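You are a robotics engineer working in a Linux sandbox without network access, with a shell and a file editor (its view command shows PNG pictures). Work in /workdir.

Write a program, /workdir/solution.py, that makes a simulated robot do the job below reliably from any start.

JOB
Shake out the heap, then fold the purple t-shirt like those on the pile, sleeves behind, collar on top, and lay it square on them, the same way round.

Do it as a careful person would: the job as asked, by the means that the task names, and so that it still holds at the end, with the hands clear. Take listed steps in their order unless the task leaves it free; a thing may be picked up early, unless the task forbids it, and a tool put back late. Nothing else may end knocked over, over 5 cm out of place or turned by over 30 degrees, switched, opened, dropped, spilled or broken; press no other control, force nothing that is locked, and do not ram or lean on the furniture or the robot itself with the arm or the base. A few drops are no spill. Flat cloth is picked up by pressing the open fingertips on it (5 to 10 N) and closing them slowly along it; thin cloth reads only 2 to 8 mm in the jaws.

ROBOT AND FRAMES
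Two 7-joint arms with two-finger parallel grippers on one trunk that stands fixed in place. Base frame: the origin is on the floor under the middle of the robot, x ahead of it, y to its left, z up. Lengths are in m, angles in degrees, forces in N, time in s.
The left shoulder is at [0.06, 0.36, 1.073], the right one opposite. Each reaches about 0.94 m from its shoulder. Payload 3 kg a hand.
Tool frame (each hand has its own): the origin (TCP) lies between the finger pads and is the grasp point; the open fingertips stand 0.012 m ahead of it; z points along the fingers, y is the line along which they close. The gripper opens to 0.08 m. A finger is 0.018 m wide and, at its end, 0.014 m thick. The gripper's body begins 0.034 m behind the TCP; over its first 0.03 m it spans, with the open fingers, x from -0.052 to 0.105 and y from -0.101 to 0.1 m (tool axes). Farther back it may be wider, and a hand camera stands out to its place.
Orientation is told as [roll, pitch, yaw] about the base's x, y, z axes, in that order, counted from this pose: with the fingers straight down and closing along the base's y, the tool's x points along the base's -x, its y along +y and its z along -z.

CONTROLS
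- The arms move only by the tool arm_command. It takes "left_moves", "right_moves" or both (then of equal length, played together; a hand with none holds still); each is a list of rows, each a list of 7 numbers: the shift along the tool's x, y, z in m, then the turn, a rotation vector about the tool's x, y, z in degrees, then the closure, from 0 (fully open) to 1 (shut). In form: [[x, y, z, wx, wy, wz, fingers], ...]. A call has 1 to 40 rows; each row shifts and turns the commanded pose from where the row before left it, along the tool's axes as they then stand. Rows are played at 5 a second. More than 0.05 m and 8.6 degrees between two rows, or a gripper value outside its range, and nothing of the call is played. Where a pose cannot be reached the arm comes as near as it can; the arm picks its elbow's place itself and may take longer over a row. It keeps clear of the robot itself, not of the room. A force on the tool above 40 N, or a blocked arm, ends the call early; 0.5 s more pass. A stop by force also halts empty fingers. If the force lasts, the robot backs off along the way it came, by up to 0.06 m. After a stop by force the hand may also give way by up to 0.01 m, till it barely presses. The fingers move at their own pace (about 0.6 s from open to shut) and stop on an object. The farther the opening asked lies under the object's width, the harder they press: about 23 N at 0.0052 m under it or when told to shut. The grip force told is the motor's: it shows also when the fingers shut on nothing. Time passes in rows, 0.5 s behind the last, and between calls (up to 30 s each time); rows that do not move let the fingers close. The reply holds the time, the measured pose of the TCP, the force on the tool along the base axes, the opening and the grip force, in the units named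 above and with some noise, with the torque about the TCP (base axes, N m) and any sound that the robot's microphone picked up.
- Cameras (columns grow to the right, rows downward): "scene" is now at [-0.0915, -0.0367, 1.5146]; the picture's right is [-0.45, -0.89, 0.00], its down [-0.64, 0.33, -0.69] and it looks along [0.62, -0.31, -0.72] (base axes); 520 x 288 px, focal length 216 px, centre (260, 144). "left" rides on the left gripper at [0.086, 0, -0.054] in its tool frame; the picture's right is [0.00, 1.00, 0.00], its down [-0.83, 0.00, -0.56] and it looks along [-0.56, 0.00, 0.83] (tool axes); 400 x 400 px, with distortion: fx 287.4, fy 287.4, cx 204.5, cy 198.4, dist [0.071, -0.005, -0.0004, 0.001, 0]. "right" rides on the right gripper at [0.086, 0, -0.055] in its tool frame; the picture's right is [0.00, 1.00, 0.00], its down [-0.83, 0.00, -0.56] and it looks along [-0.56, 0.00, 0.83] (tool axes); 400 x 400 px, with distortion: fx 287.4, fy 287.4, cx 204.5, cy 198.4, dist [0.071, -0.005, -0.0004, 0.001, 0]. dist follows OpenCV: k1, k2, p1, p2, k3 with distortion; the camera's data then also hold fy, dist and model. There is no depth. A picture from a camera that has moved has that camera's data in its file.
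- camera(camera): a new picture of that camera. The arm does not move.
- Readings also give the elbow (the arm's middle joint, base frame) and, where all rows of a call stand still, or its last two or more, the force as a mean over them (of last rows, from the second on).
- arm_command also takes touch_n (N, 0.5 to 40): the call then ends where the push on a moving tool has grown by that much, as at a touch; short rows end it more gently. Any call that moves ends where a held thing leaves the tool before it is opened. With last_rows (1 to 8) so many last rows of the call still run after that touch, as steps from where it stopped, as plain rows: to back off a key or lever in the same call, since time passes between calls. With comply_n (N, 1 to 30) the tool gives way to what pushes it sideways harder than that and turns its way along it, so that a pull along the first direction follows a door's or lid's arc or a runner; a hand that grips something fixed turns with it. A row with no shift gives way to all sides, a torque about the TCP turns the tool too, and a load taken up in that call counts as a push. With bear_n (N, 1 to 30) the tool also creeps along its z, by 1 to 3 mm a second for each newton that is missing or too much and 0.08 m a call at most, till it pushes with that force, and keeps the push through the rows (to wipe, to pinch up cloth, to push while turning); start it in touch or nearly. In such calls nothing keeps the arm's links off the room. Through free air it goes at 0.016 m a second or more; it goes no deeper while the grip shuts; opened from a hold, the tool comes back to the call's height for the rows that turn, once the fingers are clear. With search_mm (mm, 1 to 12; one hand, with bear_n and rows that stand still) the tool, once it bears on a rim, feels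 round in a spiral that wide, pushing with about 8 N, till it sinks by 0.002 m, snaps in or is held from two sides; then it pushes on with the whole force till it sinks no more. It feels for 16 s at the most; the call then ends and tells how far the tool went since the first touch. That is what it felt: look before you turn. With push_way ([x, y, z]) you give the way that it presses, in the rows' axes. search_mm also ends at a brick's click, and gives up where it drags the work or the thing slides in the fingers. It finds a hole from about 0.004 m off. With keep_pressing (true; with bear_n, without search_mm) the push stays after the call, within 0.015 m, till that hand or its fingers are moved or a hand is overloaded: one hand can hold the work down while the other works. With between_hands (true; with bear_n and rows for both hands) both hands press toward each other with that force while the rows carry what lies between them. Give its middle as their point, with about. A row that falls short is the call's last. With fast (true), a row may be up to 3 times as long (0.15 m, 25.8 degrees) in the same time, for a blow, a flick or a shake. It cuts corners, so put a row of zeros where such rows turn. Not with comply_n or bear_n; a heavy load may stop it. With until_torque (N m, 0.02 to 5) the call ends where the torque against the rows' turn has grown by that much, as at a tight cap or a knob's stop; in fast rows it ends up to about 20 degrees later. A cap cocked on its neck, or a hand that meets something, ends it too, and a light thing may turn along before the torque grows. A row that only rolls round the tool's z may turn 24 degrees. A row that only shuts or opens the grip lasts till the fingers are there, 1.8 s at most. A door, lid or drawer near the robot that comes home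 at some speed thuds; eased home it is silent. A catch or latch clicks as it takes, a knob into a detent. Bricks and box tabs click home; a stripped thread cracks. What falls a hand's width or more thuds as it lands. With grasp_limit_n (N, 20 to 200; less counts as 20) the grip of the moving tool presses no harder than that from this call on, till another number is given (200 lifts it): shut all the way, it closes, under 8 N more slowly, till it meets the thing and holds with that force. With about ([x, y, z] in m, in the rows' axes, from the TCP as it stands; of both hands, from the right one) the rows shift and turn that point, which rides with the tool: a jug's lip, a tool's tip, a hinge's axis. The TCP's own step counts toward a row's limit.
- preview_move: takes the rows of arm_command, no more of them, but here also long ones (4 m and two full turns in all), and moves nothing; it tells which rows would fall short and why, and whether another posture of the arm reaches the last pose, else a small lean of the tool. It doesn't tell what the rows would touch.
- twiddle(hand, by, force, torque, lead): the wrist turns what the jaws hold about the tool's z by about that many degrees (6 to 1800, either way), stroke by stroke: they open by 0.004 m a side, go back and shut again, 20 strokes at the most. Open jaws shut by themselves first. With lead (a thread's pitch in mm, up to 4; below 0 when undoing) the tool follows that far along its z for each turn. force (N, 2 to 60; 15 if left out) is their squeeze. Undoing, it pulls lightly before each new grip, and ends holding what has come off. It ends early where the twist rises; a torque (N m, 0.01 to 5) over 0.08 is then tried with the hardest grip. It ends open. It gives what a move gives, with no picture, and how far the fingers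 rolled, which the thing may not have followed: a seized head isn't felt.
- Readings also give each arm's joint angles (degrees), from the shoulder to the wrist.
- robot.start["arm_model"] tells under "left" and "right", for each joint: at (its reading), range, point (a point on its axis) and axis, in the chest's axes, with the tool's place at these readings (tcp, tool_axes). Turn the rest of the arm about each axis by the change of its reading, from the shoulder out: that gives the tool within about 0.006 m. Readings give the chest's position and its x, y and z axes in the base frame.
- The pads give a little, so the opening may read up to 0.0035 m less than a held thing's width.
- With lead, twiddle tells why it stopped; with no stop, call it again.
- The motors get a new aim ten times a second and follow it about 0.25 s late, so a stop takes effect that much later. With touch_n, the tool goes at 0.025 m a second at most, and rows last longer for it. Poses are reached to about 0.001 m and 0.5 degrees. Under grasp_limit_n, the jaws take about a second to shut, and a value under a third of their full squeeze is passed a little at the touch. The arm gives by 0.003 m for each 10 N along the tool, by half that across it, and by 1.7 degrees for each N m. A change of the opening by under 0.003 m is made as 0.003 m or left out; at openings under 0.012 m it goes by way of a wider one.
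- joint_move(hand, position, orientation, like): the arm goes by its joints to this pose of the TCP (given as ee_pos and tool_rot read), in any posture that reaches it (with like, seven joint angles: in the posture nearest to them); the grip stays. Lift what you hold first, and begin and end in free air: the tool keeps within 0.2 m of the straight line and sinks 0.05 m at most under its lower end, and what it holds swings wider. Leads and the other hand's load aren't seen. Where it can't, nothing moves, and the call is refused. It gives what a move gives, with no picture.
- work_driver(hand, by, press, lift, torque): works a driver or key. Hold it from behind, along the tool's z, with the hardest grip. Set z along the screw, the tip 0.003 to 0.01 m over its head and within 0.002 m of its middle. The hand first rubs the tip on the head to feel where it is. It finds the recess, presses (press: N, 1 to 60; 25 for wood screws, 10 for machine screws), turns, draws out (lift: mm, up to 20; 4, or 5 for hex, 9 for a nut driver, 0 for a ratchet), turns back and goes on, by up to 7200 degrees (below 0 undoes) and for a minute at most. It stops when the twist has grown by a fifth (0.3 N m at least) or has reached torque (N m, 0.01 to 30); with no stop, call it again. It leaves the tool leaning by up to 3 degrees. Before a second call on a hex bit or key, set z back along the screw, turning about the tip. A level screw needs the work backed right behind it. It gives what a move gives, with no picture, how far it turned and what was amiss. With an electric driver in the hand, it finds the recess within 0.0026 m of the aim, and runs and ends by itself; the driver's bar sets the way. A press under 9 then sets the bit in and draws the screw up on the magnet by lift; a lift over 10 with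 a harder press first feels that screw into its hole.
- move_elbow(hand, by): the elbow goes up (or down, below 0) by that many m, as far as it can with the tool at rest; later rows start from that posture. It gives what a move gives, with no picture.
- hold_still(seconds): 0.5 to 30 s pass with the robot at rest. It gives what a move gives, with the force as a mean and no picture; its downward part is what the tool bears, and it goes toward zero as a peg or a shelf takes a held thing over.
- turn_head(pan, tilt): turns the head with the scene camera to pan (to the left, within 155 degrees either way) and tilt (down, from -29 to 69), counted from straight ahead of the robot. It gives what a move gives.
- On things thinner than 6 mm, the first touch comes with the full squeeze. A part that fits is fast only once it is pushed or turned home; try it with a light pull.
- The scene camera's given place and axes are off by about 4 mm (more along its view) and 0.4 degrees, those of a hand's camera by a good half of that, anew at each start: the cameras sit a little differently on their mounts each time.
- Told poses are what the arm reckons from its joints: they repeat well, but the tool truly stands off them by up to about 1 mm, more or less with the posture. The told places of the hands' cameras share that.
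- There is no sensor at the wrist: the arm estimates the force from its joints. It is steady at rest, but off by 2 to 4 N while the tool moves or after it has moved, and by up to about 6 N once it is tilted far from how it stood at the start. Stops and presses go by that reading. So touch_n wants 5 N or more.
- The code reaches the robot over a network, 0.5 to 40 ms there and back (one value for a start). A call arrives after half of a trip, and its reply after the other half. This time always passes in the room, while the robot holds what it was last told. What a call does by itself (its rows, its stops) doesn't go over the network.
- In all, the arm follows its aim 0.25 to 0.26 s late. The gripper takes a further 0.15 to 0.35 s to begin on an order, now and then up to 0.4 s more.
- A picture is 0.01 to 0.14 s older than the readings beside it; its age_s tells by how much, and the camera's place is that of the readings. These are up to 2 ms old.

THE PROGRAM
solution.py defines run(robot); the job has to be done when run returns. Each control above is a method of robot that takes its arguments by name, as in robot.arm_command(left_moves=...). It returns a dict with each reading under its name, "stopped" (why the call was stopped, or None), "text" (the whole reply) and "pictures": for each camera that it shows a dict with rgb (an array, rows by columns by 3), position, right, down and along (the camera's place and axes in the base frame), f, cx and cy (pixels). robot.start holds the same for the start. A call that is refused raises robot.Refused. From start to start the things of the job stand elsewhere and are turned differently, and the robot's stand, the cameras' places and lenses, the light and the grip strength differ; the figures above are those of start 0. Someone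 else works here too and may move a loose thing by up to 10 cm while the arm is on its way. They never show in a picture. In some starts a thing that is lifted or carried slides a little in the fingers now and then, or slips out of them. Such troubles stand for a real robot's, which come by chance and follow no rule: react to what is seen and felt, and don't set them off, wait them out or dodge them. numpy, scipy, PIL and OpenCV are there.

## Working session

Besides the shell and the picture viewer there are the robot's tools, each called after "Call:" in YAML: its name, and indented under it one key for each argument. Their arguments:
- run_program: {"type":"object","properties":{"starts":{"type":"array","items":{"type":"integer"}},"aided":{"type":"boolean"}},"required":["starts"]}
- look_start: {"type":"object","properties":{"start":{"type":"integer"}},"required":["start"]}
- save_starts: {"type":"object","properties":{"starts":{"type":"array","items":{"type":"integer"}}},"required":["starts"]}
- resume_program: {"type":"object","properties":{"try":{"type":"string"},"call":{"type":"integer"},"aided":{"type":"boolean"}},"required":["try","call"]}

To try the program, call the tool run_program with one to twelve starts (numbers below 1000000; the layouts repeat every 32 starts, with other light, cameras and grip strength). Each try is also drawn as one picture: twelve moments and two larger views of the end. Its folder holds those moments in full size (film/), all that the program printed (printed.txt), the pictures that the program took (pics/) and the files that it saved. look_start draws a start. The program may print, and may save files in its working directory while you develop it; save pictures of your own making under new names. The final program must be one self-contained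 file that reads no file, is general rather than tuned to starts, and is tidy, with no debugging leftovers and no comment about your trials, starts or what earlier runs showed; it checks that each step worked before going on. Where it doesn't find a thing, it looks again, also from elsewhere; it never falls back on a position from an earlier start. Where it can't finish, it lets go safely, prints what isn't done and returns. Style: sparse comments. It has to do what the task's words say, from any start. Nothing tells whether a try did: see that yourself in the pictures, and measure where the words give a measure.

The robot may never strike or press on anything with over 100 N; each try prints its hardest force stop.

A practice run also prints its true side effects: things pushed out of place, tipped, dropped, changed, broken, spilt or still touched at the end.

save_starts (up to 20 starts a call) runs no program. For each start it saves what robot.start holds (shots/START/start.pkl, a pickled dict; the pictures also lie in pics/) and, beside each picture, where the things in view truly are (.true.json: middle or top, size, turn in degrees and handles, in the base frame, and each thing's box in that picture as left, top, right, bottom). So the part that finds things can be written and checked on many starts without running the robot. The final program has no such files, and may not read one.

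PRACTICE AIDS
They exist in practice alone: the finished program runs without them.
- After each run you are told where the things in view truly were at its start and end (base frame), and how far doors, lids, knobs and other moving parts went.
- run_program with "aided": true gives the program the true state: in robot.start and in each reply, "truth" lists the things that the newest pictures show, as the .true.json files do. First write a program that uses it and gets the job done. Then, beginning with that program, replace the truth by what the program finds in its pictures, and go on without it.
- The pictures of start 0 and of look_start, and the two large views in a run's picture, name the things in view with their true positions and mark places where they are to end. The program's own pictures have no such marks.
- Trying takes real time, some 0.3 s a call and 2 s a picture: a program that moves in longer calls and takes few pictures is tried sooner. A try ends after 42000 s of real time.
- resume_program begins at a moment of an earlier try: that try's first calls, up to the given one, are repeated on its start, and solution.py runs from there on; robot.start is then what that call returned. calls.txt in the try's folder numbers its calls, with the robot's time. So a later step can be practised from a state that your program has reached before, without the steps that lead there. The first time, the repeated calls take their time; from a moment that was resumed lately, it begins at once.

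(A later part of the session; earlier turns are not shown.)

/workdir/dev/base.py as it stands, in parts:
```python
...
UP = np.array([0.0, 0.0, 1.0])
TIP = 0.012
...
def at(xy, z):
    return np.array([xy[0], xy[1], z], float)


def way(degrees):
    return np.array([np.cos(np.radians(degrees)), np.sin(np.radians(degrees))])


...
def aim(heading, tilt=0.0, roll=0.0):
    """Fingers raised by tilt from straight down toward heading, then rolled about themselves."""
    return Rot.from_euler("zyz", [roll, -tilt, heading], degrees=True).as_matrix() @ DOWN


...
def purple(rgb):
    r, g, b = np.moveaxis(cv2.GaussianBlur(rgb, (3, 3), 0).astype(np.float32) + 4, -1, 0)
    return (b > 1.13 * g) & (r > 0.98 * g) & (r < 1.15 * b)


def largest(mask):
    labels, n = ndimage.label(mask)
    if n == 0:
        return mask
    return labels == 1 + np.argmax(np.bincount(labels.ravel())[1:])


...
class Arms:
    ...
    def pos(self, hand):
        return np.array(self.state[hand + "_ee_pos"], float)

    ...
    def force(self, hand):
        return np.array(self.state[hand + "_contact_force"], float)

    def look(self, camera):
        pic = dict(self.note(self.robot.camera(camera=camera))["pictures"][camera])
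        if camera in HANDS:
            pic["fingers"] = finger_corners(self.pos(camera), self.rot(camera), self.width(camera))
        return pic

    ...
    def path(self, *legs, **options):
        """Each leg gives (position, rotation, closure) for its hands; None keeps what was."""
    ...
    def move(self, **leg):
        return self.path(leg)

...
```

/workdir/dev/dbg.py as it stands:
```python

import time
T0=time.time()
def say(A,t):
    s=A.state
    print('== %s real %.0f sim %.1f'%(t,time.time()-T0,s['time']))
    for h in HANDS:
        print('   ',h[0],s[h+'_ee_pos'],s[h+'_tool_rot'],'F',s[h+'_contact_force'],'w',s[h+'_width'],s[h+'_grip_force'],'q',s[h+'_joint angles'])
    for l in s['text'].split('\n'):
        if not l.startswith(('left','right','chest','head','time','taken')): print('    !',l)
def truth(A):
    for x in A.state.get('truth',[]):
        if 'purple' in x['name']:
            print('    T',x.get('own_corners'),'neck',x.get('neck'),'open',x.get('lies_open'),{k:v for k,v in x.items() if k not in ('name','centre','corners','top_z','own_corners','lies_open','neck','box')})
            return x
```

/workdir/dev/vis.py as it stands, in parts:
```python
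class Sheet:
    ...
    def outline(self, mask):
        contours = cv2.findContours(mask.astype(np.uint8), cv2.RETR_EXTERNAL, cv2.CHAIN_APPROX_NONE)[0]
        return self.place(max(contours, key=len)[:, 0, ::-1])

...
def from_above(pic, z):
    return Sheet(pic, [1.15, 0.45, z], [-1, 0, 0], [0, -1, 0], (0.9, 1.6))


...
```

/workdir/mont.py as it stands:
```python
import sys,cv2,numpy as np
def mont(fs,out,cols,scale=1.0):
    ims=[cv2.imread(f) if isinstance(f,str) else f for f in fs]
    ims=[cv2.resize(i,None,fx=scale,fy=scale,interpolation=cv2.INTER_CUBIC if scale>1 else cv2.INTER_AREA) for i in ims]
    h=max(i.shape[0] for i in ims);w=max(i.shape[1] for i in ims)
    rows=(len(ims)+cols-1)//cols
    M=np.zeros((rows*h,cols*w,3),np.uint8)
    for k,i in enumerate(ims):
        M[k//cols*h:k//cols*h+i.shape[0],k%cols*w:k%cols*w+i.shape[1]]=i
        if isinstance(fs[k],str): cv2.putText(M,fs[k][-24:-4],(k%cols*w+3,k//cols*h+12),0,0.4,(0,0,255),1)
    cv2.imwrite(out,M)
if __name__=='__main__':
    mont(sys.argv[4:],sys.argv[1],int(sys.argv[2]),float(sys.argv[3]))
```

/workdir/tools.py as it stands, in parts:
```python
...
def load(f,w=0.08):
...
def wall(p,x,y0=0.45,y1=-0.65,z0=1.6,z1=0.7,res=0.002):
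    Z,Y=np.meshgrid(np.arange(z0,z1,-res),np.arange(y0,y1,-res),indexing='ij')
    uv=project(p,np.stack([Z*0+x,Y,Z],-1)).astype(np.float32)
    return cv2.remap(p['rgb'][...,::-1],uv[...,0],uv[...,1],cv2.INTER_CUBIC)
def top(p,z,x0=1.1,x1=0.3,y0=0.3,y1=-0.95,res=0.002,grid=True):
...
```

View /tmp/a.png

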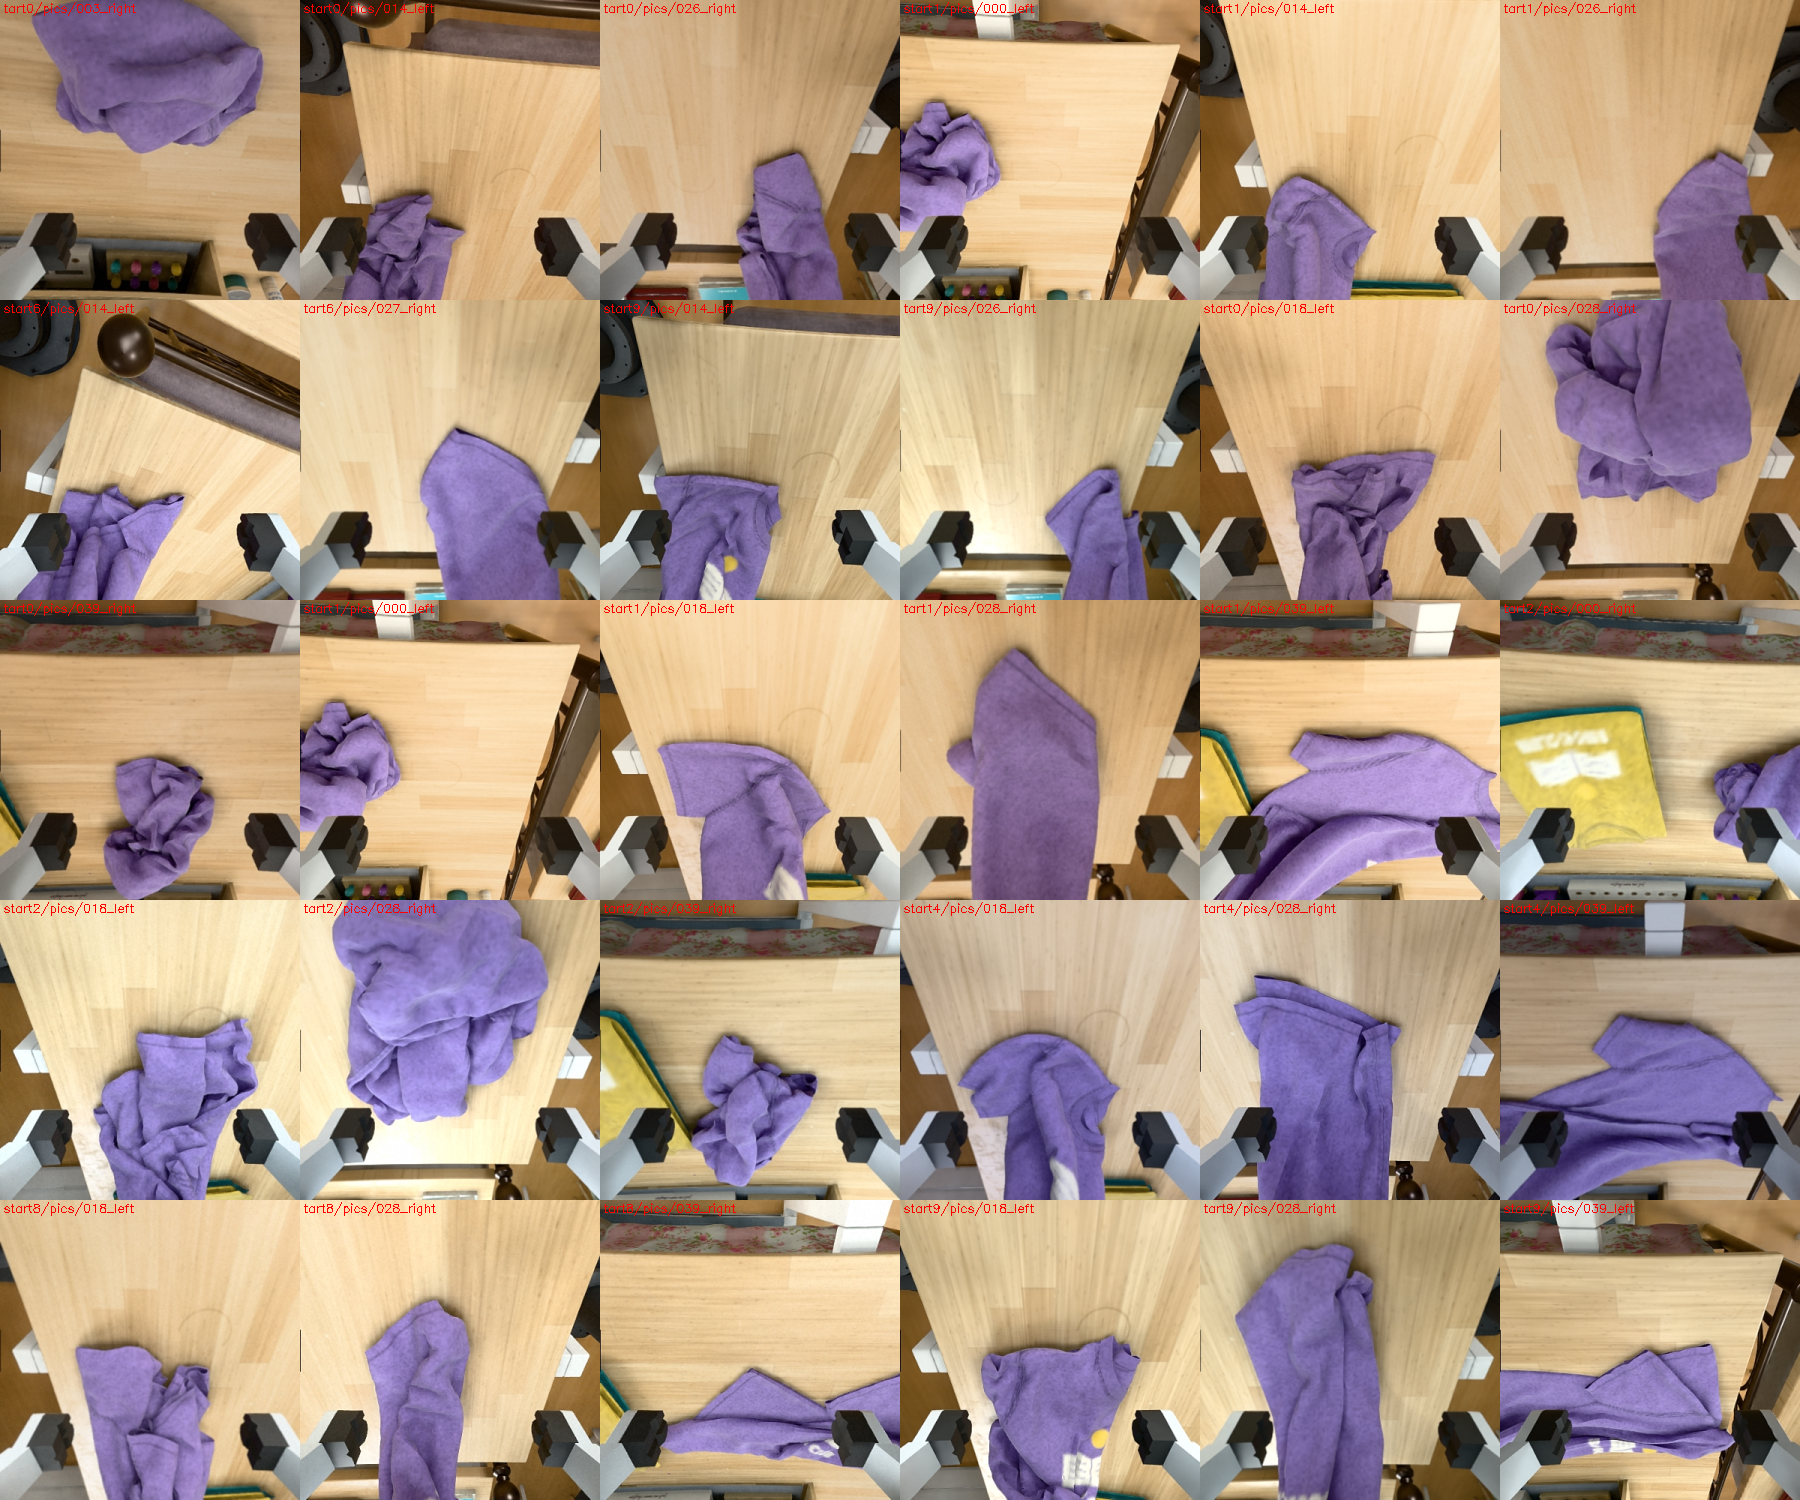

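```bash
cd /workdir && cat > /tmp/o.py <<'E'
import sys,re; sys.path.insert(0,'/workdir')
from tools import *
import itertools
for f in sorted(glob.glob('runs/00[458]_*/printed.txt')):
    D=[]
    for l in open(f):
        m=re.search(r'T (\[\[.*\]\]) neck (\[.*?\])',l)
        if m:
            P=np.array(eval(m.group(1))+[eval(m.group(2))]); D.append(np.linalg.norm(P[:,None]-P,axis=2))
    if D:
        D=np.max(D,0); print(f[5:16],' '.join('%d%d:%.3f'%(i,j,D[i,j]) for i,j in itertools.combinations(range(5),2)))
ims=[]
for r in ('005_start0','005_start1','005_start6','005_start9'):
    print([x[-13:-4] for x in sorted(glob.glob(f'runs/{r}/pics/*scene.png'))])
for r in ('008_start1','008_start4','008_start8','008_start9'):
    for n in ('034','047'):
        ims.append(wall(load(f'runs/{r}/pics/{n}_scene.png'),0.55,res=0.0025))
mont(ims,'/tmp/a.png',4)
E
python3 /tmp/o.py; python3 - <<'E'
import json,glob
f=sorted(glob.glob('/workdir/shots/3/pics/*scene*.true.json'))
print(json.dumps([x for x in json.load(open(f[0])) if 'shirt' in x['name']])[:1500] if f else 'none')
E
```

```text
005_start0/ 01:0.395 02:0.238 03:0.535 04:0.359 12:0.492 13:0.809 14:0.695 23:0.572 24:0.369 34:0.222
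005_start1/ 01:0.418 02:0.159 03:0.511 04:0.394 12:0.511 13:0.731 14:0.702 23:0.514 24:0.375 34:0.246
005_start6/ 01:0.462 02:0.193 03:0.531 04:0.288 12:0.547 13:0.842 14:0.722 23:0.681 24:0.379 34:0.343
005_start9/ 01:0.450 02:0.242 03:0.491 04:0.547 12:0.498 13:0.771 14:0.730 23:0.330 24:0.375 34:0.227
008_start0/ 01:0.152 02:0.535 03:0.479 04:0.547 12:0.396 13:0.336 14:0.423 23:0.162 24:0.169 34:0.149
008_start1/ 01:0.267 02:0.322 03:0.534 04:0.424 12:0.480 13:0.696 14:0.551 23:0.626 24:0.373 34:0.303
008_start2/ 01:0.208 02:0.576 03:0.499 04:0.552 12:0.422 13:0.369 14:0.406 23:0.213 24:0.190 34:0.180
008_start4/ 01:0.208 02:0.394 03:0.560 04:0.548 12:0.501 13:0.628 14:0.586 23:0.539 24:0.369 34:0.279
008_start8/ 01:0.425 02:0.677 03:0.457 04:0.606 12:0.522 13:0.338 14:0.463 23:0.287 24:0.080 34:0.216
008_start9/ 01:0.216 02:0.547 03:0.476 04:0.599 12:0.561 13:0.457 14:0.631 23:0.561 24:0.378 34:0.286
['000_scene', '011_scene', '013_scene', '021_scene', '023_scene', '025_scene', '033_scene', '035_scene']
['000_scene', '011_scene', '013_scene', '021_scene', '023_scene', '025_scene', '033_scene', '035_scene', '037_scene', '039_scene', '041_scene']
['000_scene', '011_scene', '013_scene', '022_scene', '024_scene', '026_scene', '034_scene', '036_scene']
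['000_scene', '011_scene', '013_scene', '021_scene', '023_scene', '025_scene', '033_scene', '035_scene', '037_scene', '039_scene', '041_scene']Traceback (most recent call last):
  File "/tmp/o.py", line 17, in <module>
    ims.append(wall(load(f'runs/{r}/pics/{n}_scene.png'),0.55,res=0.0025))
                    ~~~~^^^^^^^^^^^^^^^^^^^^^^^^^^^^^^^^
  File "/workdir/tools.py", line 7, in load
    p=json.load(open(f+'.json'))
                ~~~~^^^^^^^^^^^
FileNotFoundError: [Errno 2] No such file or directory: 'runs/008_start1/pics/047_scene.json'
Traceback (most recent call last):
  File "<stdin>", line 3, in <module>
TypeError: string indices must be integers, not 'str'
```

View /tmp/a.png

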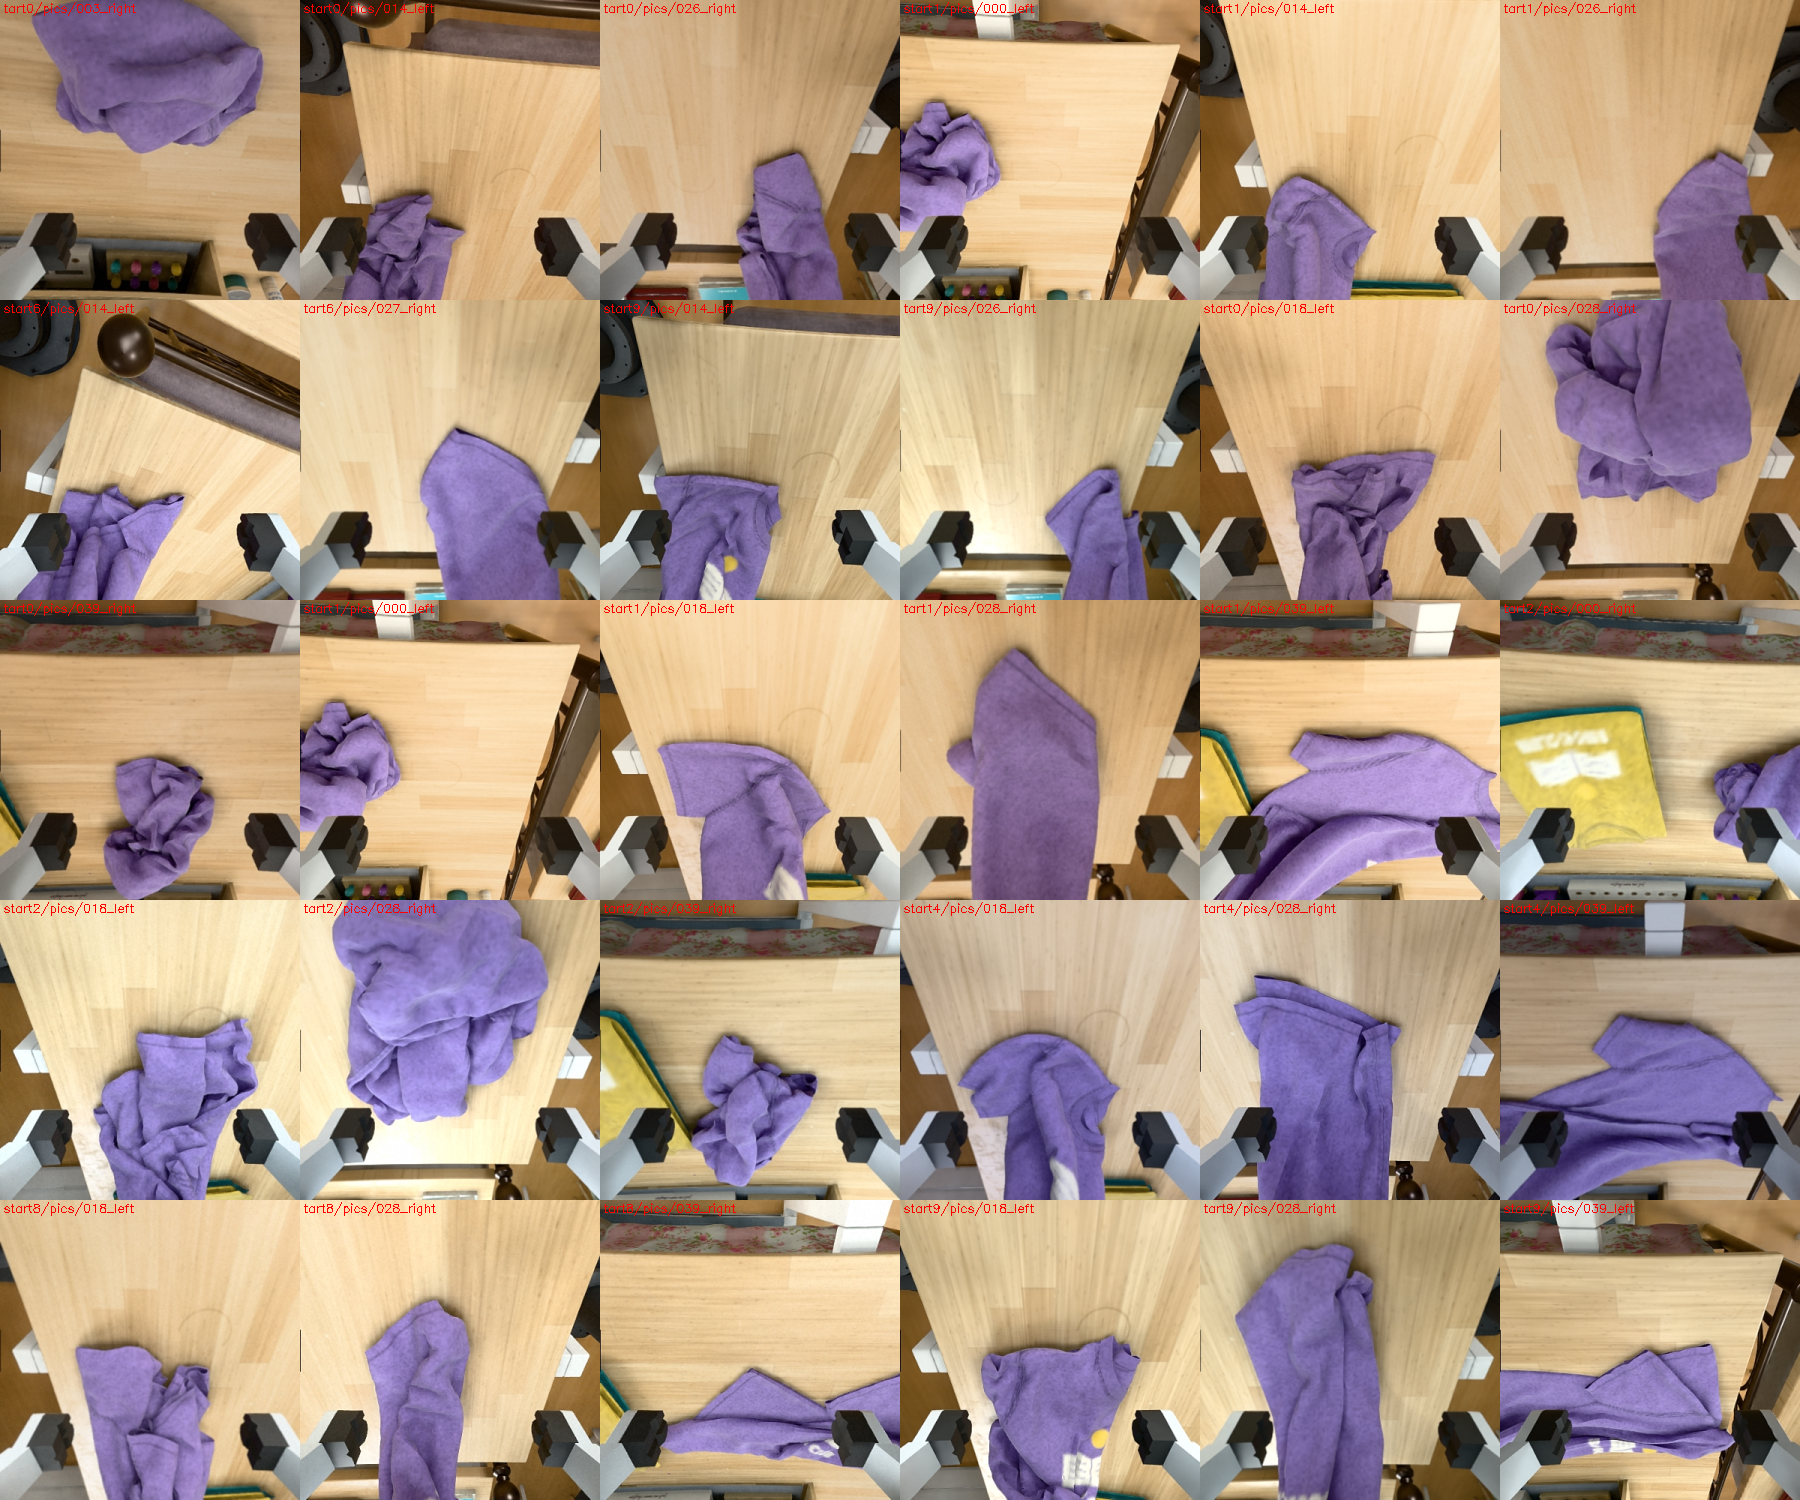

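```bash
cd /workdir && cat > /tmp/o.py <<'E'
import sys,re; sys.path.insert(0,'/workdir')
from tools import *
import os
ims=[]
for r,n in (('005_start0','035'),('005_start1','041'),('005_start6','036'),('005_start9','041'),('008_start1','034'),('008_start4','034'),('008_start8','034'),('008_start9','034'),('008_start4','047'),('008_start8','047'),('008_start9','047')):
    f=f'runs/{r}/pics/{n}_scene.png'
    if os.path.exists(f): ims.append(wall(load(f),0.55,y0=0.4,y1=-0.7,res=0.0025))
mont(ims,'/tmp/a.png',4)
E
python3 /tmp/o.py
```

```text
(no output)
```

View /tmp/a.png

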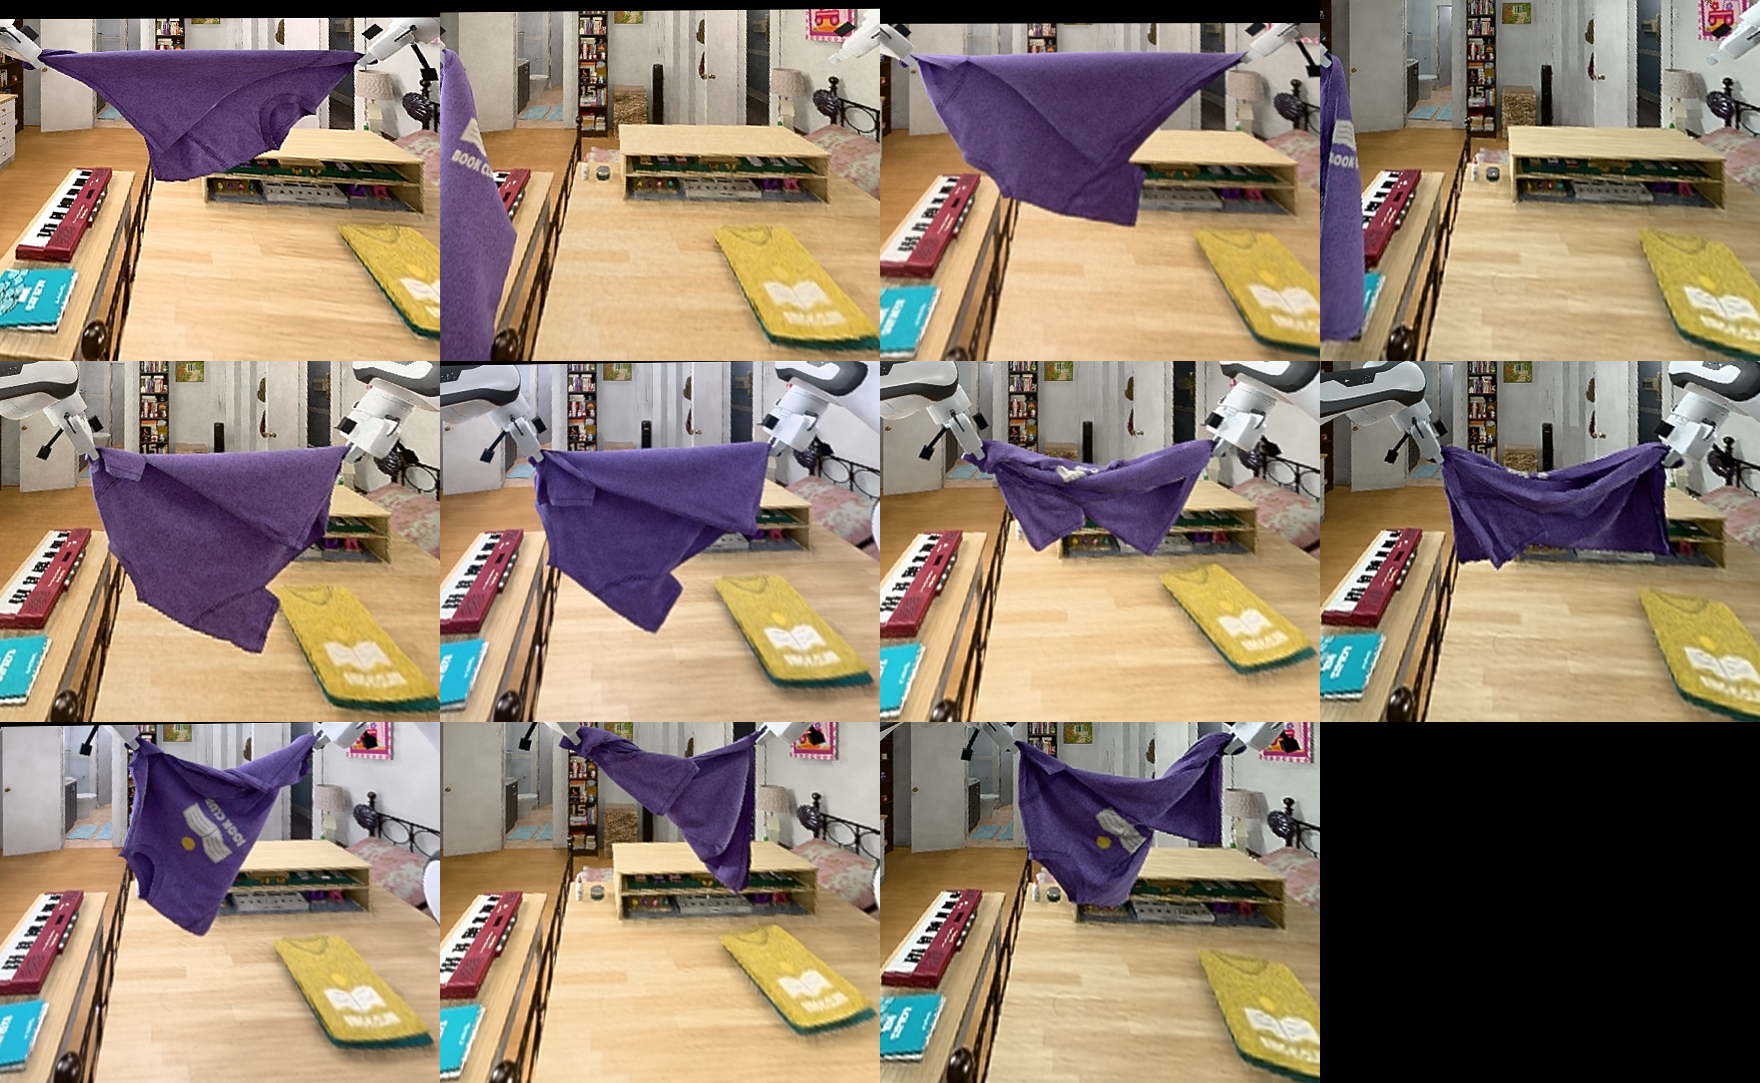

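```bash
cd /workdir && python3 - <<'E'
import json,glob,numpy as np
for s in range(32):
    T={}
    for f in glob.glob(f'shots/{s}/pics/*.true.json'):
        d=json.load(open(f)); d=d if isinstance(d,list) else [v for v in d.values() if isinstance(v,list)][0]
        for x in d: T[x['name']]=x
    if s==0: print({k:{a:b for a,b in v.items() if a!='box'} for k,v in T.items()})
    p=[v for k,v in T.items() if 'purple' in k][0]; y=[v for k,v in T.items() if 'yellow' in k][0]
    c=np.array(p['centre']); oc=np.array(p['own_corners'])
    print(s,'heap',c[:2],'edge~%.2f'%(c[1]+0.4),'pile',[v for k,v in y.items() if k in('middle','top','centre')][0][:2],y.get('turn',y.get('turn_deg')), 'hemdist %.3f %.3f'%(np.linalg.norm(oc[0]-oc[1]),np.linalg.norm(oc[2]-oc[3])))
E
cat dev/e3.py | head -60
```

```text
{'purple t-shirt': {'name': 'purple t-shirt', 'centre': [0.658, -0.323, 0.787], 'corners': [[0.772, -0.241, 0.75], [0.629, -0.199, 0.763], [0.583, -0.422, 0.826], [0.713, -0.462, 0.752]], 'top_z': 0.885, 'own_corners': [[0.717, -0.422, 0.746], [0.702, -0.36, 0.745], [0.769, -0.252, 0.755], [0.734, -0.335, 0.745]], 'lies_open': 0.13, 'neck': [0.642, -0.247, 0.767]}}

def pile(A):
    out=None
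    for x in A.state.get('truth',[]):
        if 'folded' in x['name']:
            print('    P',x['name'],x['centre'],x['yaw'],x['tilt'],x['foot_top_z'])
            out=out or x
    return out
def g(A,t): print(t,A.state['time'],A.width('left'),A.state['left_grip_force'])
def run(robot):
    A = Arms(robot)
    A.move(left=([0.42,0.3,1.05],aim(-40)),right=([0.68,-0.7,1.2],aim(0,-20)))
    A.look('right');y=pile(A)
    Z=[0.]*6
    def cmd(rows,t,**k):
        A.note(robot.arm_command(left_moves=rows,**k)); g(A,t)
    g(A,'start')
    cmd([Z+[1]],'one row'); cmd([Z+[0]],'open')
    cmd([Z+[1]],'limit 60',grasp_limit_n=60); cmd([Z+[0]],'open')
    cmd([Z+[1]],'limit 20',grasp_limit_n=20); cmd([Z+[0]],'open',grasp_limit_n=200)
    for e in (0.0003,0.001,0.003):
        cmd([[e*(-1)**i,0,0,0,0,0,c] for i,c in enumerate((.15,.3,.45,.6,.75,1,1,1))],'ramp %g'%e); cmd([Z+[0]],'open')
    cmd([[0,0,0,0,0,1.0*(-1)**i,c] for i,c in enumerate((.15,.3,.45,.6,.75,1,1,1))],'ramp turn'); cmd([Z+[0]],'open')
    cmd([Z+[c] for i,c in enumerate((.25,.5,.75,1))],'ramp still'); cmd([Z+[0.5]],'half open');cmd([Z+[0]],'open')
    c=np.array(y['centre']); hd=y['yaw']+90; zt=c[2]-0.03
    lat=way(hd+90)
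    p=c[:2]-way(hd)*0.08
    A.move(right=(at(p,zt+0.08),aim(hd)))
    A.path(dict(right=(at(p,zt+0.03),),speed=0.02,ease=0),touch_n=6); say(A,'top')
    A.look('right');pile(A)
    p=c[:2]-lat*0.18
    A.path(dict(right=(A.pos('right')+UP*0.06,)),dict(right=(at(p,zt+0.1),aim(hd-90,15))),dict(right=(at(p,zt+0.022),),speed=0.1)); say(A,'side')
    A.path(dict(right=(at(p+lat*0.09,zt+0.022),),speed=0.05,ease=0)); say(A,'pushed')
    A.look('right');pile(A)
    A.path(dict(right=(at(p,zt+0.1),)),dict(right=([0.68,-0.7,1.2],aim(0,-20))))
    A.look('right');y=pile(A)
    r=robot.preview_move(right_moves=[[-0.5,0,0,0,0,0,0]]); print(r)Traceback (most recent call last):
  File "<stdin>", line 8, in <module>
IndexError: list index out of range
```

```bash
cd /workdir && python3 - <<'E'
import json,glob,numpy as np
once=1
for s in range(32):
    T={}
    for f in glob.glob(f'shots/{s}/pics/*.true.json'):
        d=json.load(open(f)); d=d if isinstance(d,list) else [v for v in d.values() if isinstance(v,list)][0]
        for x in d: T[x['name']]=x
    p=[v for k,v in T.items() if 'purple' in k][0]; y=[v for k,v in T.items() if 'folded' in k]
    if y and once: print(y); once=0
    c=np.array(p['centre'])
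    print(s,'heap',c[:2],'edge~%.2f'%(c[1]+0.4),'pile',[(v['centre'][:2],v['yaw']) for v in y][:1])
E
grep -A3 -E "^== (top|side|pushed)|  P " runs/006_start9/printed.txt | grep -v "^    l" | cut -c1-180; grep -h "" runs/007_start*/printed.txt | cut -c1-170 | head -40
```

```text
0 heap [ 0.658 -0.323] edge~0.08 pile []
[{'name': 'folded yellow t-shirt', 'centre': [0.715, -0.555, 0.772], 'size': [0.286, 0.372, 0.02], 'yaw': -89.0, 'tilt': 0, 'foot_top_z': [0.762, 0.782]}, {'name': 'folded teal t-shirt', 'centre': [0.72, -0.561, 0.752], 'size': [0.286, 0.372, 0.02], 'yaw': -92.0, 'tilt': 0, 'foot_top_z': [0.739, 0.764]}]
1 heap [ 0.673 -0.25 ] edge~0.15 pile [([0.715, -0.555], -89.0)]
2 heap [ 0.673 -0.313] edge~0.09 pile [([0.682, -0.672], -81.0)]
3 heap [ 0.638 -0.305] edge~0.10 pile []
4 heap [ 0.689 -0.244] edge~0.16 pile []
5 heap [ 0.66  -0.269] edge~0.13 pile [([0.746, -0.645], -93.0)]
6 heap [ 0.635 -0.282] edge~0.12 pile []
7 heap [ 0.656 -0.231] edge~0.17 pile []
8 heap [ 0.667 -0.241] edge~0.16 pile []
9 heap [ 0.664 -0.279] edge~0.12 pile [([0.684, -0.68], -104.0)]
10 heap [ 0.676 -0.282] edge~0.12 pile []
11 heap [ 0.687 -0.242] edge~0.16 pile []
12 heap [ 0.688 -0.193] edge~0.21 pile []
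13 heap [ 0.692 -0.177] edge~0.22 pile []
14 heap [ 0.7   -0.162] edge~0.24 pile [([0.786, -0.505], -80.0)]
15 heap [ 0.65  -0.344] edge~0.06 pile []
16 heap [ 0.654 -0.246] edge~0.15 pile []
17 heap [ 0.651 -0.29 ] edge~0.11 pile []
18 heap [ 0.65  -0.328] edge~0.07 pile [([0.675, -0.714], -99.0)]
19 heap [ 0.679 -0.191] edge~0.21 pile []
20 heap [ 0.667 -0.216] edge~0.18 pile []
21 heap [ 0.666 -0.271] edge~0.13 pile []
22 heap [ 0.652 -0.306] edge~0.09 pile []
23 heap [ 0.684 -0.215] edge~0.19 pile []
24 heap [ 0.652 -0.275] edge~0.12 pile []
25 heap [ 0.625 -0.309] edge~0.09 pile []
26 heap [ 0.686 -0.219] edge~0.18 pile []
27 heap [ 0.712 -0.154] edge~0.25 pile []
28 heap [ 0.649 -0.265] edge~0.14 pile []
29 heap [ 0.631 -0.346] edge~0.05 pile []
30 heap [ 0.679 -0.161] edge~0.24 pile []
31 heap [ 0.708 -0.23 ] edge~0.17 pile []
    P folded yellow t-shirt [0.684, -0.68, 0.768] -104.0 0 [0.758, 0.777]
    P folded teal t-shirt [0.686, -0.688, 0.747] -107.0 0 [0.735, 0.76]
start 2.1 0.0799 0.0
one row 3.5 0.0 25.7
open 5.0 0.0799 0.1
--
== top real 25 sim 37.2
    r [0.6063, -0.6597, 0.7879] [0.0, -0.1, -14.2] F [0.1, 0.6, 3.4] w 0.0799 0.1 q [-25.6, 37.6, -3.2, 109.7, 3.6, 32.7, -16.9]
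    ! stopped in row 11 (right hand): the force on the tool changed by as much as was asked; the commanded pose now lies on the row's line, as far along as the tool got
    P folded yellow t-shirt [0.684, -0.68, 0.766] -104.0 0 [0.757, 0.776]
    P folded teal t-shirt [0.686, -0.688, 0.747] -107.0 0 [0.735, 0.76]
== side real 28 sim 40.1
    r [0.6408, -0.8549, 0.7604] [-0.2, -14.7, -103.8] F [-0.2, 0.5, 0.4] w 0.0799 0.1 q [-19.8, 64.9, -26.3, 71.5, 14.2, 42.6, 62.9]
== pushed real 32 sim 42.7
    r [0.6624, -0.7674, 0.7591] [0.0, -14.8, -103.9] F [-0.9, -1.5, 1.0] w 0.0799 0.1 q [-10.1, 59.5, -27.1, 82.9, 13.9, 38.7, 69.1]
    P folded teal t-shirt [0.694, -0.626, 0.747] -104.0 0 [0.735, 0.76]
    P folded yellow t-shirt [0.693, -0.614, 0.768] -101.0 0 [0.758, 0.777]
    P folded yellow t-shirt [0.693, -0.614, 0.768] -101.0 0 [0.758, 0.777]
    P folded teal t-shirt [0.694, -0.626, 0.747] -104.0 0 [0.735, 0.76]
{'stopped': None, 'text': 'right hand would fall short: row 1 (row 1: the arm is stretched; short by 0.499 m and 0.0 degrees; no clear posture reaches the last pose from here)', 'r
wall 1799019505.4828045
wall 1799019511.4062536
wall 1799019522.7292554
wall 1799019527.6242867
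wall 1799019523.0371861
wall 1799019527.4746492
wall 1799019505.0050774
wall 1799019510.1300368
wall 1799019521.4292457
wall 1799019526.7223098
wall 1799019520.6530454
wall 1799019525.7323425
wall 1799019522.994209
wall 1799019527.6667843
wall 1799019505.8888686
wall 1799019511.200523
wall 1799019505.2406855
wall 1799019510.440196
wall 1799019522.015283
wall 1799019527.1265008
wall 1799019506.899811
wall 1799019512.0663166
wall 1799019505.959923
wall 1799019510.3692725
```

```bash
cd /workdir && cat > dev/e6.py <<'E'

def pile(A,t):
    out={}
    A.look('right')
    for x in A.state.get('truth',[]):
        if 'folded' in x['name']: out[x['name'][7]]=(np.array(x['centre']),x['yaw']+90)
    s=A.state
    print(t,'t %.1f'%s['time'],{k:(v[0].tolist(),v[1]) for k,v in out.items()},s['right_ee_pos'],s['right_contact_force'])
    return out['y']
def run(robot):
    A = Arms(robot)
    A.move(left=([0.42,0.3,1.05],aim(-40)),right=([0.62,-0.66,1.15],aim(0,-20)))
    c,h=pile(A,'start'); zt=c[2]+0.01
    def drag(r,d,turn,F,closure,h0=0,name=''):
        p=at(c[:2]+way(h)*r[0]+way(h+90)*r[1],zt+TIP)
        A.path(dict(right=(p+UP*0.05,aim(h0),closure)),dict(right=(p+UP*0.002,),speed=0.1))
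        A.path(dict(right=(p,),rows=4),dict(right=(p+at(d,0),aim(h0+turn)),speed=0.1,spin=30),bear_n=F)
        print('   F',A.force('right'),'goal',np.round(p+at(d,0),3))
        A.move(right=(A.pos('right')+UP*0.06,))
        return pile(A,name)
    c,h=drag((0,0),(0,-0.1),0,5,0,name='centre right .1 5N')
    c,h=drag((0,0),(-0.04,0.1),20,8,0,name='centre left .1 +20 8N')
    c,h=drag((0,0),(0.0,-0.1),-20,4,0,name='centre right .1 -20 4N')
    c,h=drag((0.13,0.0),(0,0.12),15,4,1,name='far shut left .12 4N')
    c,h=drag((0.13,0.0),(0,-0.12),-20,4,0,name='far open right .12 -20 4N')
    c,h=drag((0,0),(0,0),25,10,0,name='spin 25 10N')
    p=c[:2]+way(h+90)*0.18+way(h)*0.05
    A.path(dict(right=(at(p,zt+0.07),aim(h-90),0)),dict(right=(at(p,zt-0.02),),speed=0.1))
    A.path(dict(right=(at(p-way(h+90)*0.03,zt-0.02),),speed=0.05),dict(right=(at(p-way(h+90)*0.03-way(h+80)*0.12,zt-0.02),aim(h-110)),speed=0.1))
    A.move(right=(A.pos('right')+UP*0.1,))
    pile(A,'arc push -20')
E
cat dev/base.py dev/vis.py dev/dbg.py dev/e6.py > solution.py
```

```text
(no output)
```

Call:
run_program:
  starts: [9,2]
  aided: true

```text
start 9: the program ran to its end; ended at 35 s after 30 calls; force stops 0; side effects: tee pile was pushed out of place; picture: runs/009_start9/film.png
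truly, at the start (base frame, m): purple t-shirt middle [0.664, -0.279, 0.779], its own corners (two of the hem, then the upper outer ends) [[0.604, -0.15, 0.74], [0.677, -0.267, 0.74], [0.549, -0.268, 0.741], [0.674, -0.175, 0.739]], the middle of its top edge [0.752, -0.388, 0.747], 13% lying open; folded yellow t-shirt middle [0.684, -0.68, 0.768], turned -104.0 degrees; folded teal t-shirt middle [0.686, -0.688, 0.747], turned -107.0 degrees
truly, at the end (base frame, m): purple t-shirt middle [0.664, -0.279, 0.779], its own corners (two of the hem, then the upper outer ends) [[0.604, -0.15, 0.74], [0.677, -0.267, 0.74], [0.549, -0.268, 0.741], [0.674, -0.175, 0.739]], the middle of its top edge [0.752, -0.388, 0.747], 13% lying open; folded yellow t-shirt middle [0.584, -0.821, 0.768], turned -126.0 degrees; folded teal t-shirt middle [0.587, -0.816, 0.747], turned -127.0 degrees; paperback book middle [0.654, 0.433, 0.73], turned -87.0 degrees; paperback book middle [0.656, 0.429, 0.719], turned -91.0 degrees; press base middle [1.12, -0.601, 0.905], turned -93.0 degrees
start t 1.8 {'y': ([0.684, -0.68, 0.768], -14.0), 't': ([0.686, -0.688, 0.747], -17.0)} [0.6199, -0.6603, 1.1504] [-0.2, 0.3, 0.5]
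   F [1.1 4.5 4.4] goal [ 0.684 -0.78   0.79 ]
centre right .1 5N t 6.7 {'y': ([0.686, -0.74, 0.768], -15.0), 't': ([0.688, -0.743, 0.747], -18.0)} [0.6828, -0.7802, 0.8438] [0.1, -0.2, -1.3]
   F [-0.7 -3.7  8.5] goal [ 0.646 -0.64   0.79 ]
centre left .1 +20 8N t 11.2 {'y': ([0.652, -0.661, 0.767], -5.0), 't': ([0.657, -0.672, 0.747], -8.0)} [0.6458, -0.6403, 0.8412] [1.5, -0.4, -0.4]
   F [0.8 0.1 4. ] goal [ 0.652 -0.761  0.79 ]
centre right .1 -20 4N t 15.8 {'y': ([0.654, -0.731, 0.768], -16.0), 't': ([0.656, -0.734, 0.747], -19.0)} [0.6509, -0.7613, 0.8444] [0.4, 0.5, -2.3]
   F [ 1.  -1.   0.4] goal [ 0.779 -0.647  0.79 ]
far shut left .12 4N t 18.9 {'y': ([0.654, -0.731, 0.768], -16.0), 't': ([0.656, -0.734, 0.747], -19.0)} [0.7592, -0.7652, 0.8974] [0.1, -0.9, -0.1]
   F [-1.   0.3  0.9] goal [ 0.779 -0.887  0.79 ]
far open right .12 -20 4N t 21.8 {'y': ([0.654, -0.731, 0.768], -16.0), 't': ([0.656, -0.734, 0.747], -19.0)} [0.7595, -0.7636, 0.9139] [0.4, 1.4, -0.6]
   F [ 1.3  2.2 11.8] goal [ 0.654 -0.731  0.79 ]
spin 25 10N t 27.4 {'y': ([0.654, -0.732, 0.768], -16.0), 't': ([0.656, -0.734, 0.747], -19.0)} [0.6536, -0.7301, 0.8419] [1.2, 0.2, 1.2]
arc push -20 t 34.5 {'y': ([0.584, -0.821, 0.768], -36.0), 't': ([0.587, -0.816, 0.747], -37.0)} [0.6914, -0.7095, 0.8578] [0.7, -0.5, 0.4]

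start 2: the program ran to its end; ended at 38 s after 30 calls; force stops 0; side effects: tee pile was pushed out of place; picture: runs/009_start2/film.png
truly, at the start (base frame, m): purple t-shirt middle [0.673, -0.313, 0.793], its own corners (two of the hem, then the upper outer ends) [[0.789, -0.321, 0.751], [0.729, -0.298, 0.751], [0.678, -0.182, 0.76], [0.727, -0.258, 0.751]], the middle of its top edge [0.602, -0.284, 0.773], 13% lying open; folded yellow t-shirt middle [0.682, -0.672, 0.779], turned -81.0 degrees; folded teal t-shirt middle [0.686, -0.673, 0.759], turned -84.0 degrees
truly, at the end (base frame, m): purple t-shirt middle [0.673, -0.313, 0.793], its own corners (two of the hem, then the upper outer ends) [[0.789, -0.321, 0.751], [0.729, -0.298, 0.751], [0.678, -0.182, 0.76], [0.727, -0.258, 0.751]], the middle of its top edge [0.602, -0.284, 0.773], 13% lying open; folded yellow t-shirt middle [0.626, -0.841, 0.779], turned -98.0 degrees; folded teal t-shirt middle [0.635, -0.846, 0.759], turned -99.0 degrees; paperback book middle [0.649, 0.407, 0.742], turned -87.0 degrees; paperback book middle [0.651, 0.404, 0.731], turned -91.0 degrees
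start t 1.8 {'y': ([0.682, -0.672, 0.779], 9.0), 't': ([0.686, -0.673, 0.759], 6.0)} [0.6196, -0.6599, 1.15] [0.4, 0.5, -0.6]
   F [0.9 1.7 5.7] goal [ 0.682 -0.772  0.801]
centre right .1 5N t 7.0 {'y': ([0.683, -0.743, 0.779], 9.0), 't': ([0.688, -0.74, 0.759], 6.0)} [0.6818, -0.7724, 0.8573] [0.0, -0.5, 0.9]
   F [ 2.8 -4.1  6.9] goal [ 0.643 -0.643  0.801]
centre left .1 +20 8N t 11.7 {'y': ([0.644, -0.657, 0.779], 21.0), 't': ([0.648, -0.669, 0.759], 18.0)} [0.6426, -0.6433, 0.8539] [1.1, 0.7, 2.3]
   F [0.6 1.4 2. ] goal [ 0.644 -0.757  0.801]
centre right .1 -20 4N t 16.4 {'y': ([0.646, -0.725, 0.779], 12.0), 't': ([0.651, -0.725, 0.759], 9.0)} [0.6429, -0.7582, 0.8574] [-1.3, -1.1, -2.2]
   F [-1.2 -0.2  8. ] goal [ 0.773 -0.578  0.801]
far shut left .12 4N t 21.4 {'y': ([0.665, -0.66, 0.779], 31.0), 't': ([0.666, -0.672, 0.759], 27.0)} [0.7736, -0.5785, 0.8575] [-0.3, -1.2, 0.0]
   F [-0.9  1.2  3.4] goal [ 0.776 -0.713  0.801]
far open right .12 -20 4N t 26.2 {'y': ([0.651, -0.729, 0.779], 11.0), 't': ([0.655, -0.73, 0.759], 7.0)} [0.7765, -0.713, 0.8557] [1.2, -2.1, -1.5]
   F [ 3.3  1.9 10.5] goal [ 0.651 -0.729  0.801]
spin 25 10N t 31.3 {'y': ([0.65, -0.73, 0.779], 11.0), 't': ([0.654, -0.73, 0.759], 7.0)} [0.6508, -0.7281, 0.8518] [0.1, -1.9, 0.2]
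arc push -20 t 37.9 {'y': ([0.626, -0.841, 0.779], -8.0), 't': ([0.635, -0.846, 0.759], -9.0)} [0.6713, -0.6932, 0.8689] [-0.7, -0.1, 0.6]
```

```bash
cd /workdir && cat > /tmp/o.py <<'E'
import sys; sys.path.insert(0,'/workdir')
from tools import *
ims=[]
for r,n in (('008_start4','039_left'),('008_start1','018_left'),('008_start1','039_left'),('008_start9','052_left')):
    p=load(f'runs/{r}/pics/{n}.png')
    z=float([l for l in open(f'runs/{r}/printed.txt') if l.startswith('survey')][0].split()[1])+0.004
    s=from_above(p,z); m=largest(purple(s.rgb)&s.seen)
    c=cv2.approxPolyDP((s.outline(m)[:,:2]*1000).astype(np.float32),3,True)[:,0]
    a=top(p,z,0.9,0.4,0.2,-0.4,0.001)
    for k,q in enumerate(c): cv2.putText(a,str(k),(int(200-q[1]),int(900-q[0])),0,0.4,(0,0,0),1)
    print(r,n,[(k,int(q[0]),int(q[1])) for k,q in enumerate(c)])
    ims.append(a)
mont(ims,'/tmp/a.png',2)
E
python3 /tmp/o.py
```

```text
008_start4 039_left [(0, 1136, -408), (1, 1138, -332), (2, 1126, -322), (3, 1116, -304), (4, 1104, -298), (5, 1076, -264), (6, 1054, -248), (7, 990, -178), (8, 984, -158), (9, 970, -138), (10, 950, -98), (11, 948, -82), (12, 940, -72), (13, 926, 12), (14, 926, 50), (15, 954, 106), (16, 816, 36), (17, 708, 30), (18, 704, 118), (19, 612, 26), (20, 576, -22), (21, 562, -56), (22, 548, -76), (23, 550, -114), (24, 538, -184), (25, 602, -232), (26, 640, -206), (27, 718, -358), (28, 720, -284), (29, 828, -280)]
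008_start1 018_left [(0, 634, -70), (1, 558, -58), (2, 510, -58), (3, 480, -68), (4, 480, -170), (5, 474, -214), (6, 494, -222), (7, 522, -224), (8, 524, -236), (9, 498, -330), (10, 470, -544), (11, 638, -550), (12, 632, -524), (13, 656, -454), (14, 664, -400), (15, 670, -394), (16, 718, -468), (17, 738, -550), (18, 746, -550), (19, 734, -472), (20, 736, -456), (21, 718, -372), (22, 712, -298), (23, 728, -256), (24, 756, -214), (25, 690, -110), (26, 672, -92)]
008_start1 039_left [(0, 1098, -538), (1, 1116, -350), (2, 1014, -266), (3, 960, -206), (4, 926, -198), (5, 938, -170), (6, 922, -124), (7, 910, -36), (8, 898, -36), (9, 816, -74), (10, 708, -72), (11, 708, 20), (12, 730, 44), (13, 698, 26), (14, 672, 18), (15, 660, 18), (16, 650, 26), (17, 628, -14), (18, 584, -72), (19, 564, -118), (20, 558, -158), (21, 568, -222), (22, 552, -300), (23, 592, -332), (24, 600, -330), (25, 630, -304), (26, 692, -400), (27, 694, -390), (28, 700, -386), (29, 804, -390)]
008_start9 052_left [(0, 796, -322), (1, 796, -220), (2, 890, -204), (3, 866, -114), (4, 866, -92), (5, 838, -78), (6, 800, -46), (7, 770, -8), (8, 764, 18), (9, 758, 24), (10, 742, 24), (11, 656, 58), (12, 566, 82), (13, 468, 98), (14, 444, 92), (15, 438, 80), (16, 452, 68), (17, 462, 26), (18, 462, -36), (19, 490, -48), (20, 500, -58), (21, 480, -330), (22, 660, -372), (23, 726, -344), (24, 746, -350), (25, 770, -338), (26, 784, -324)]
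```

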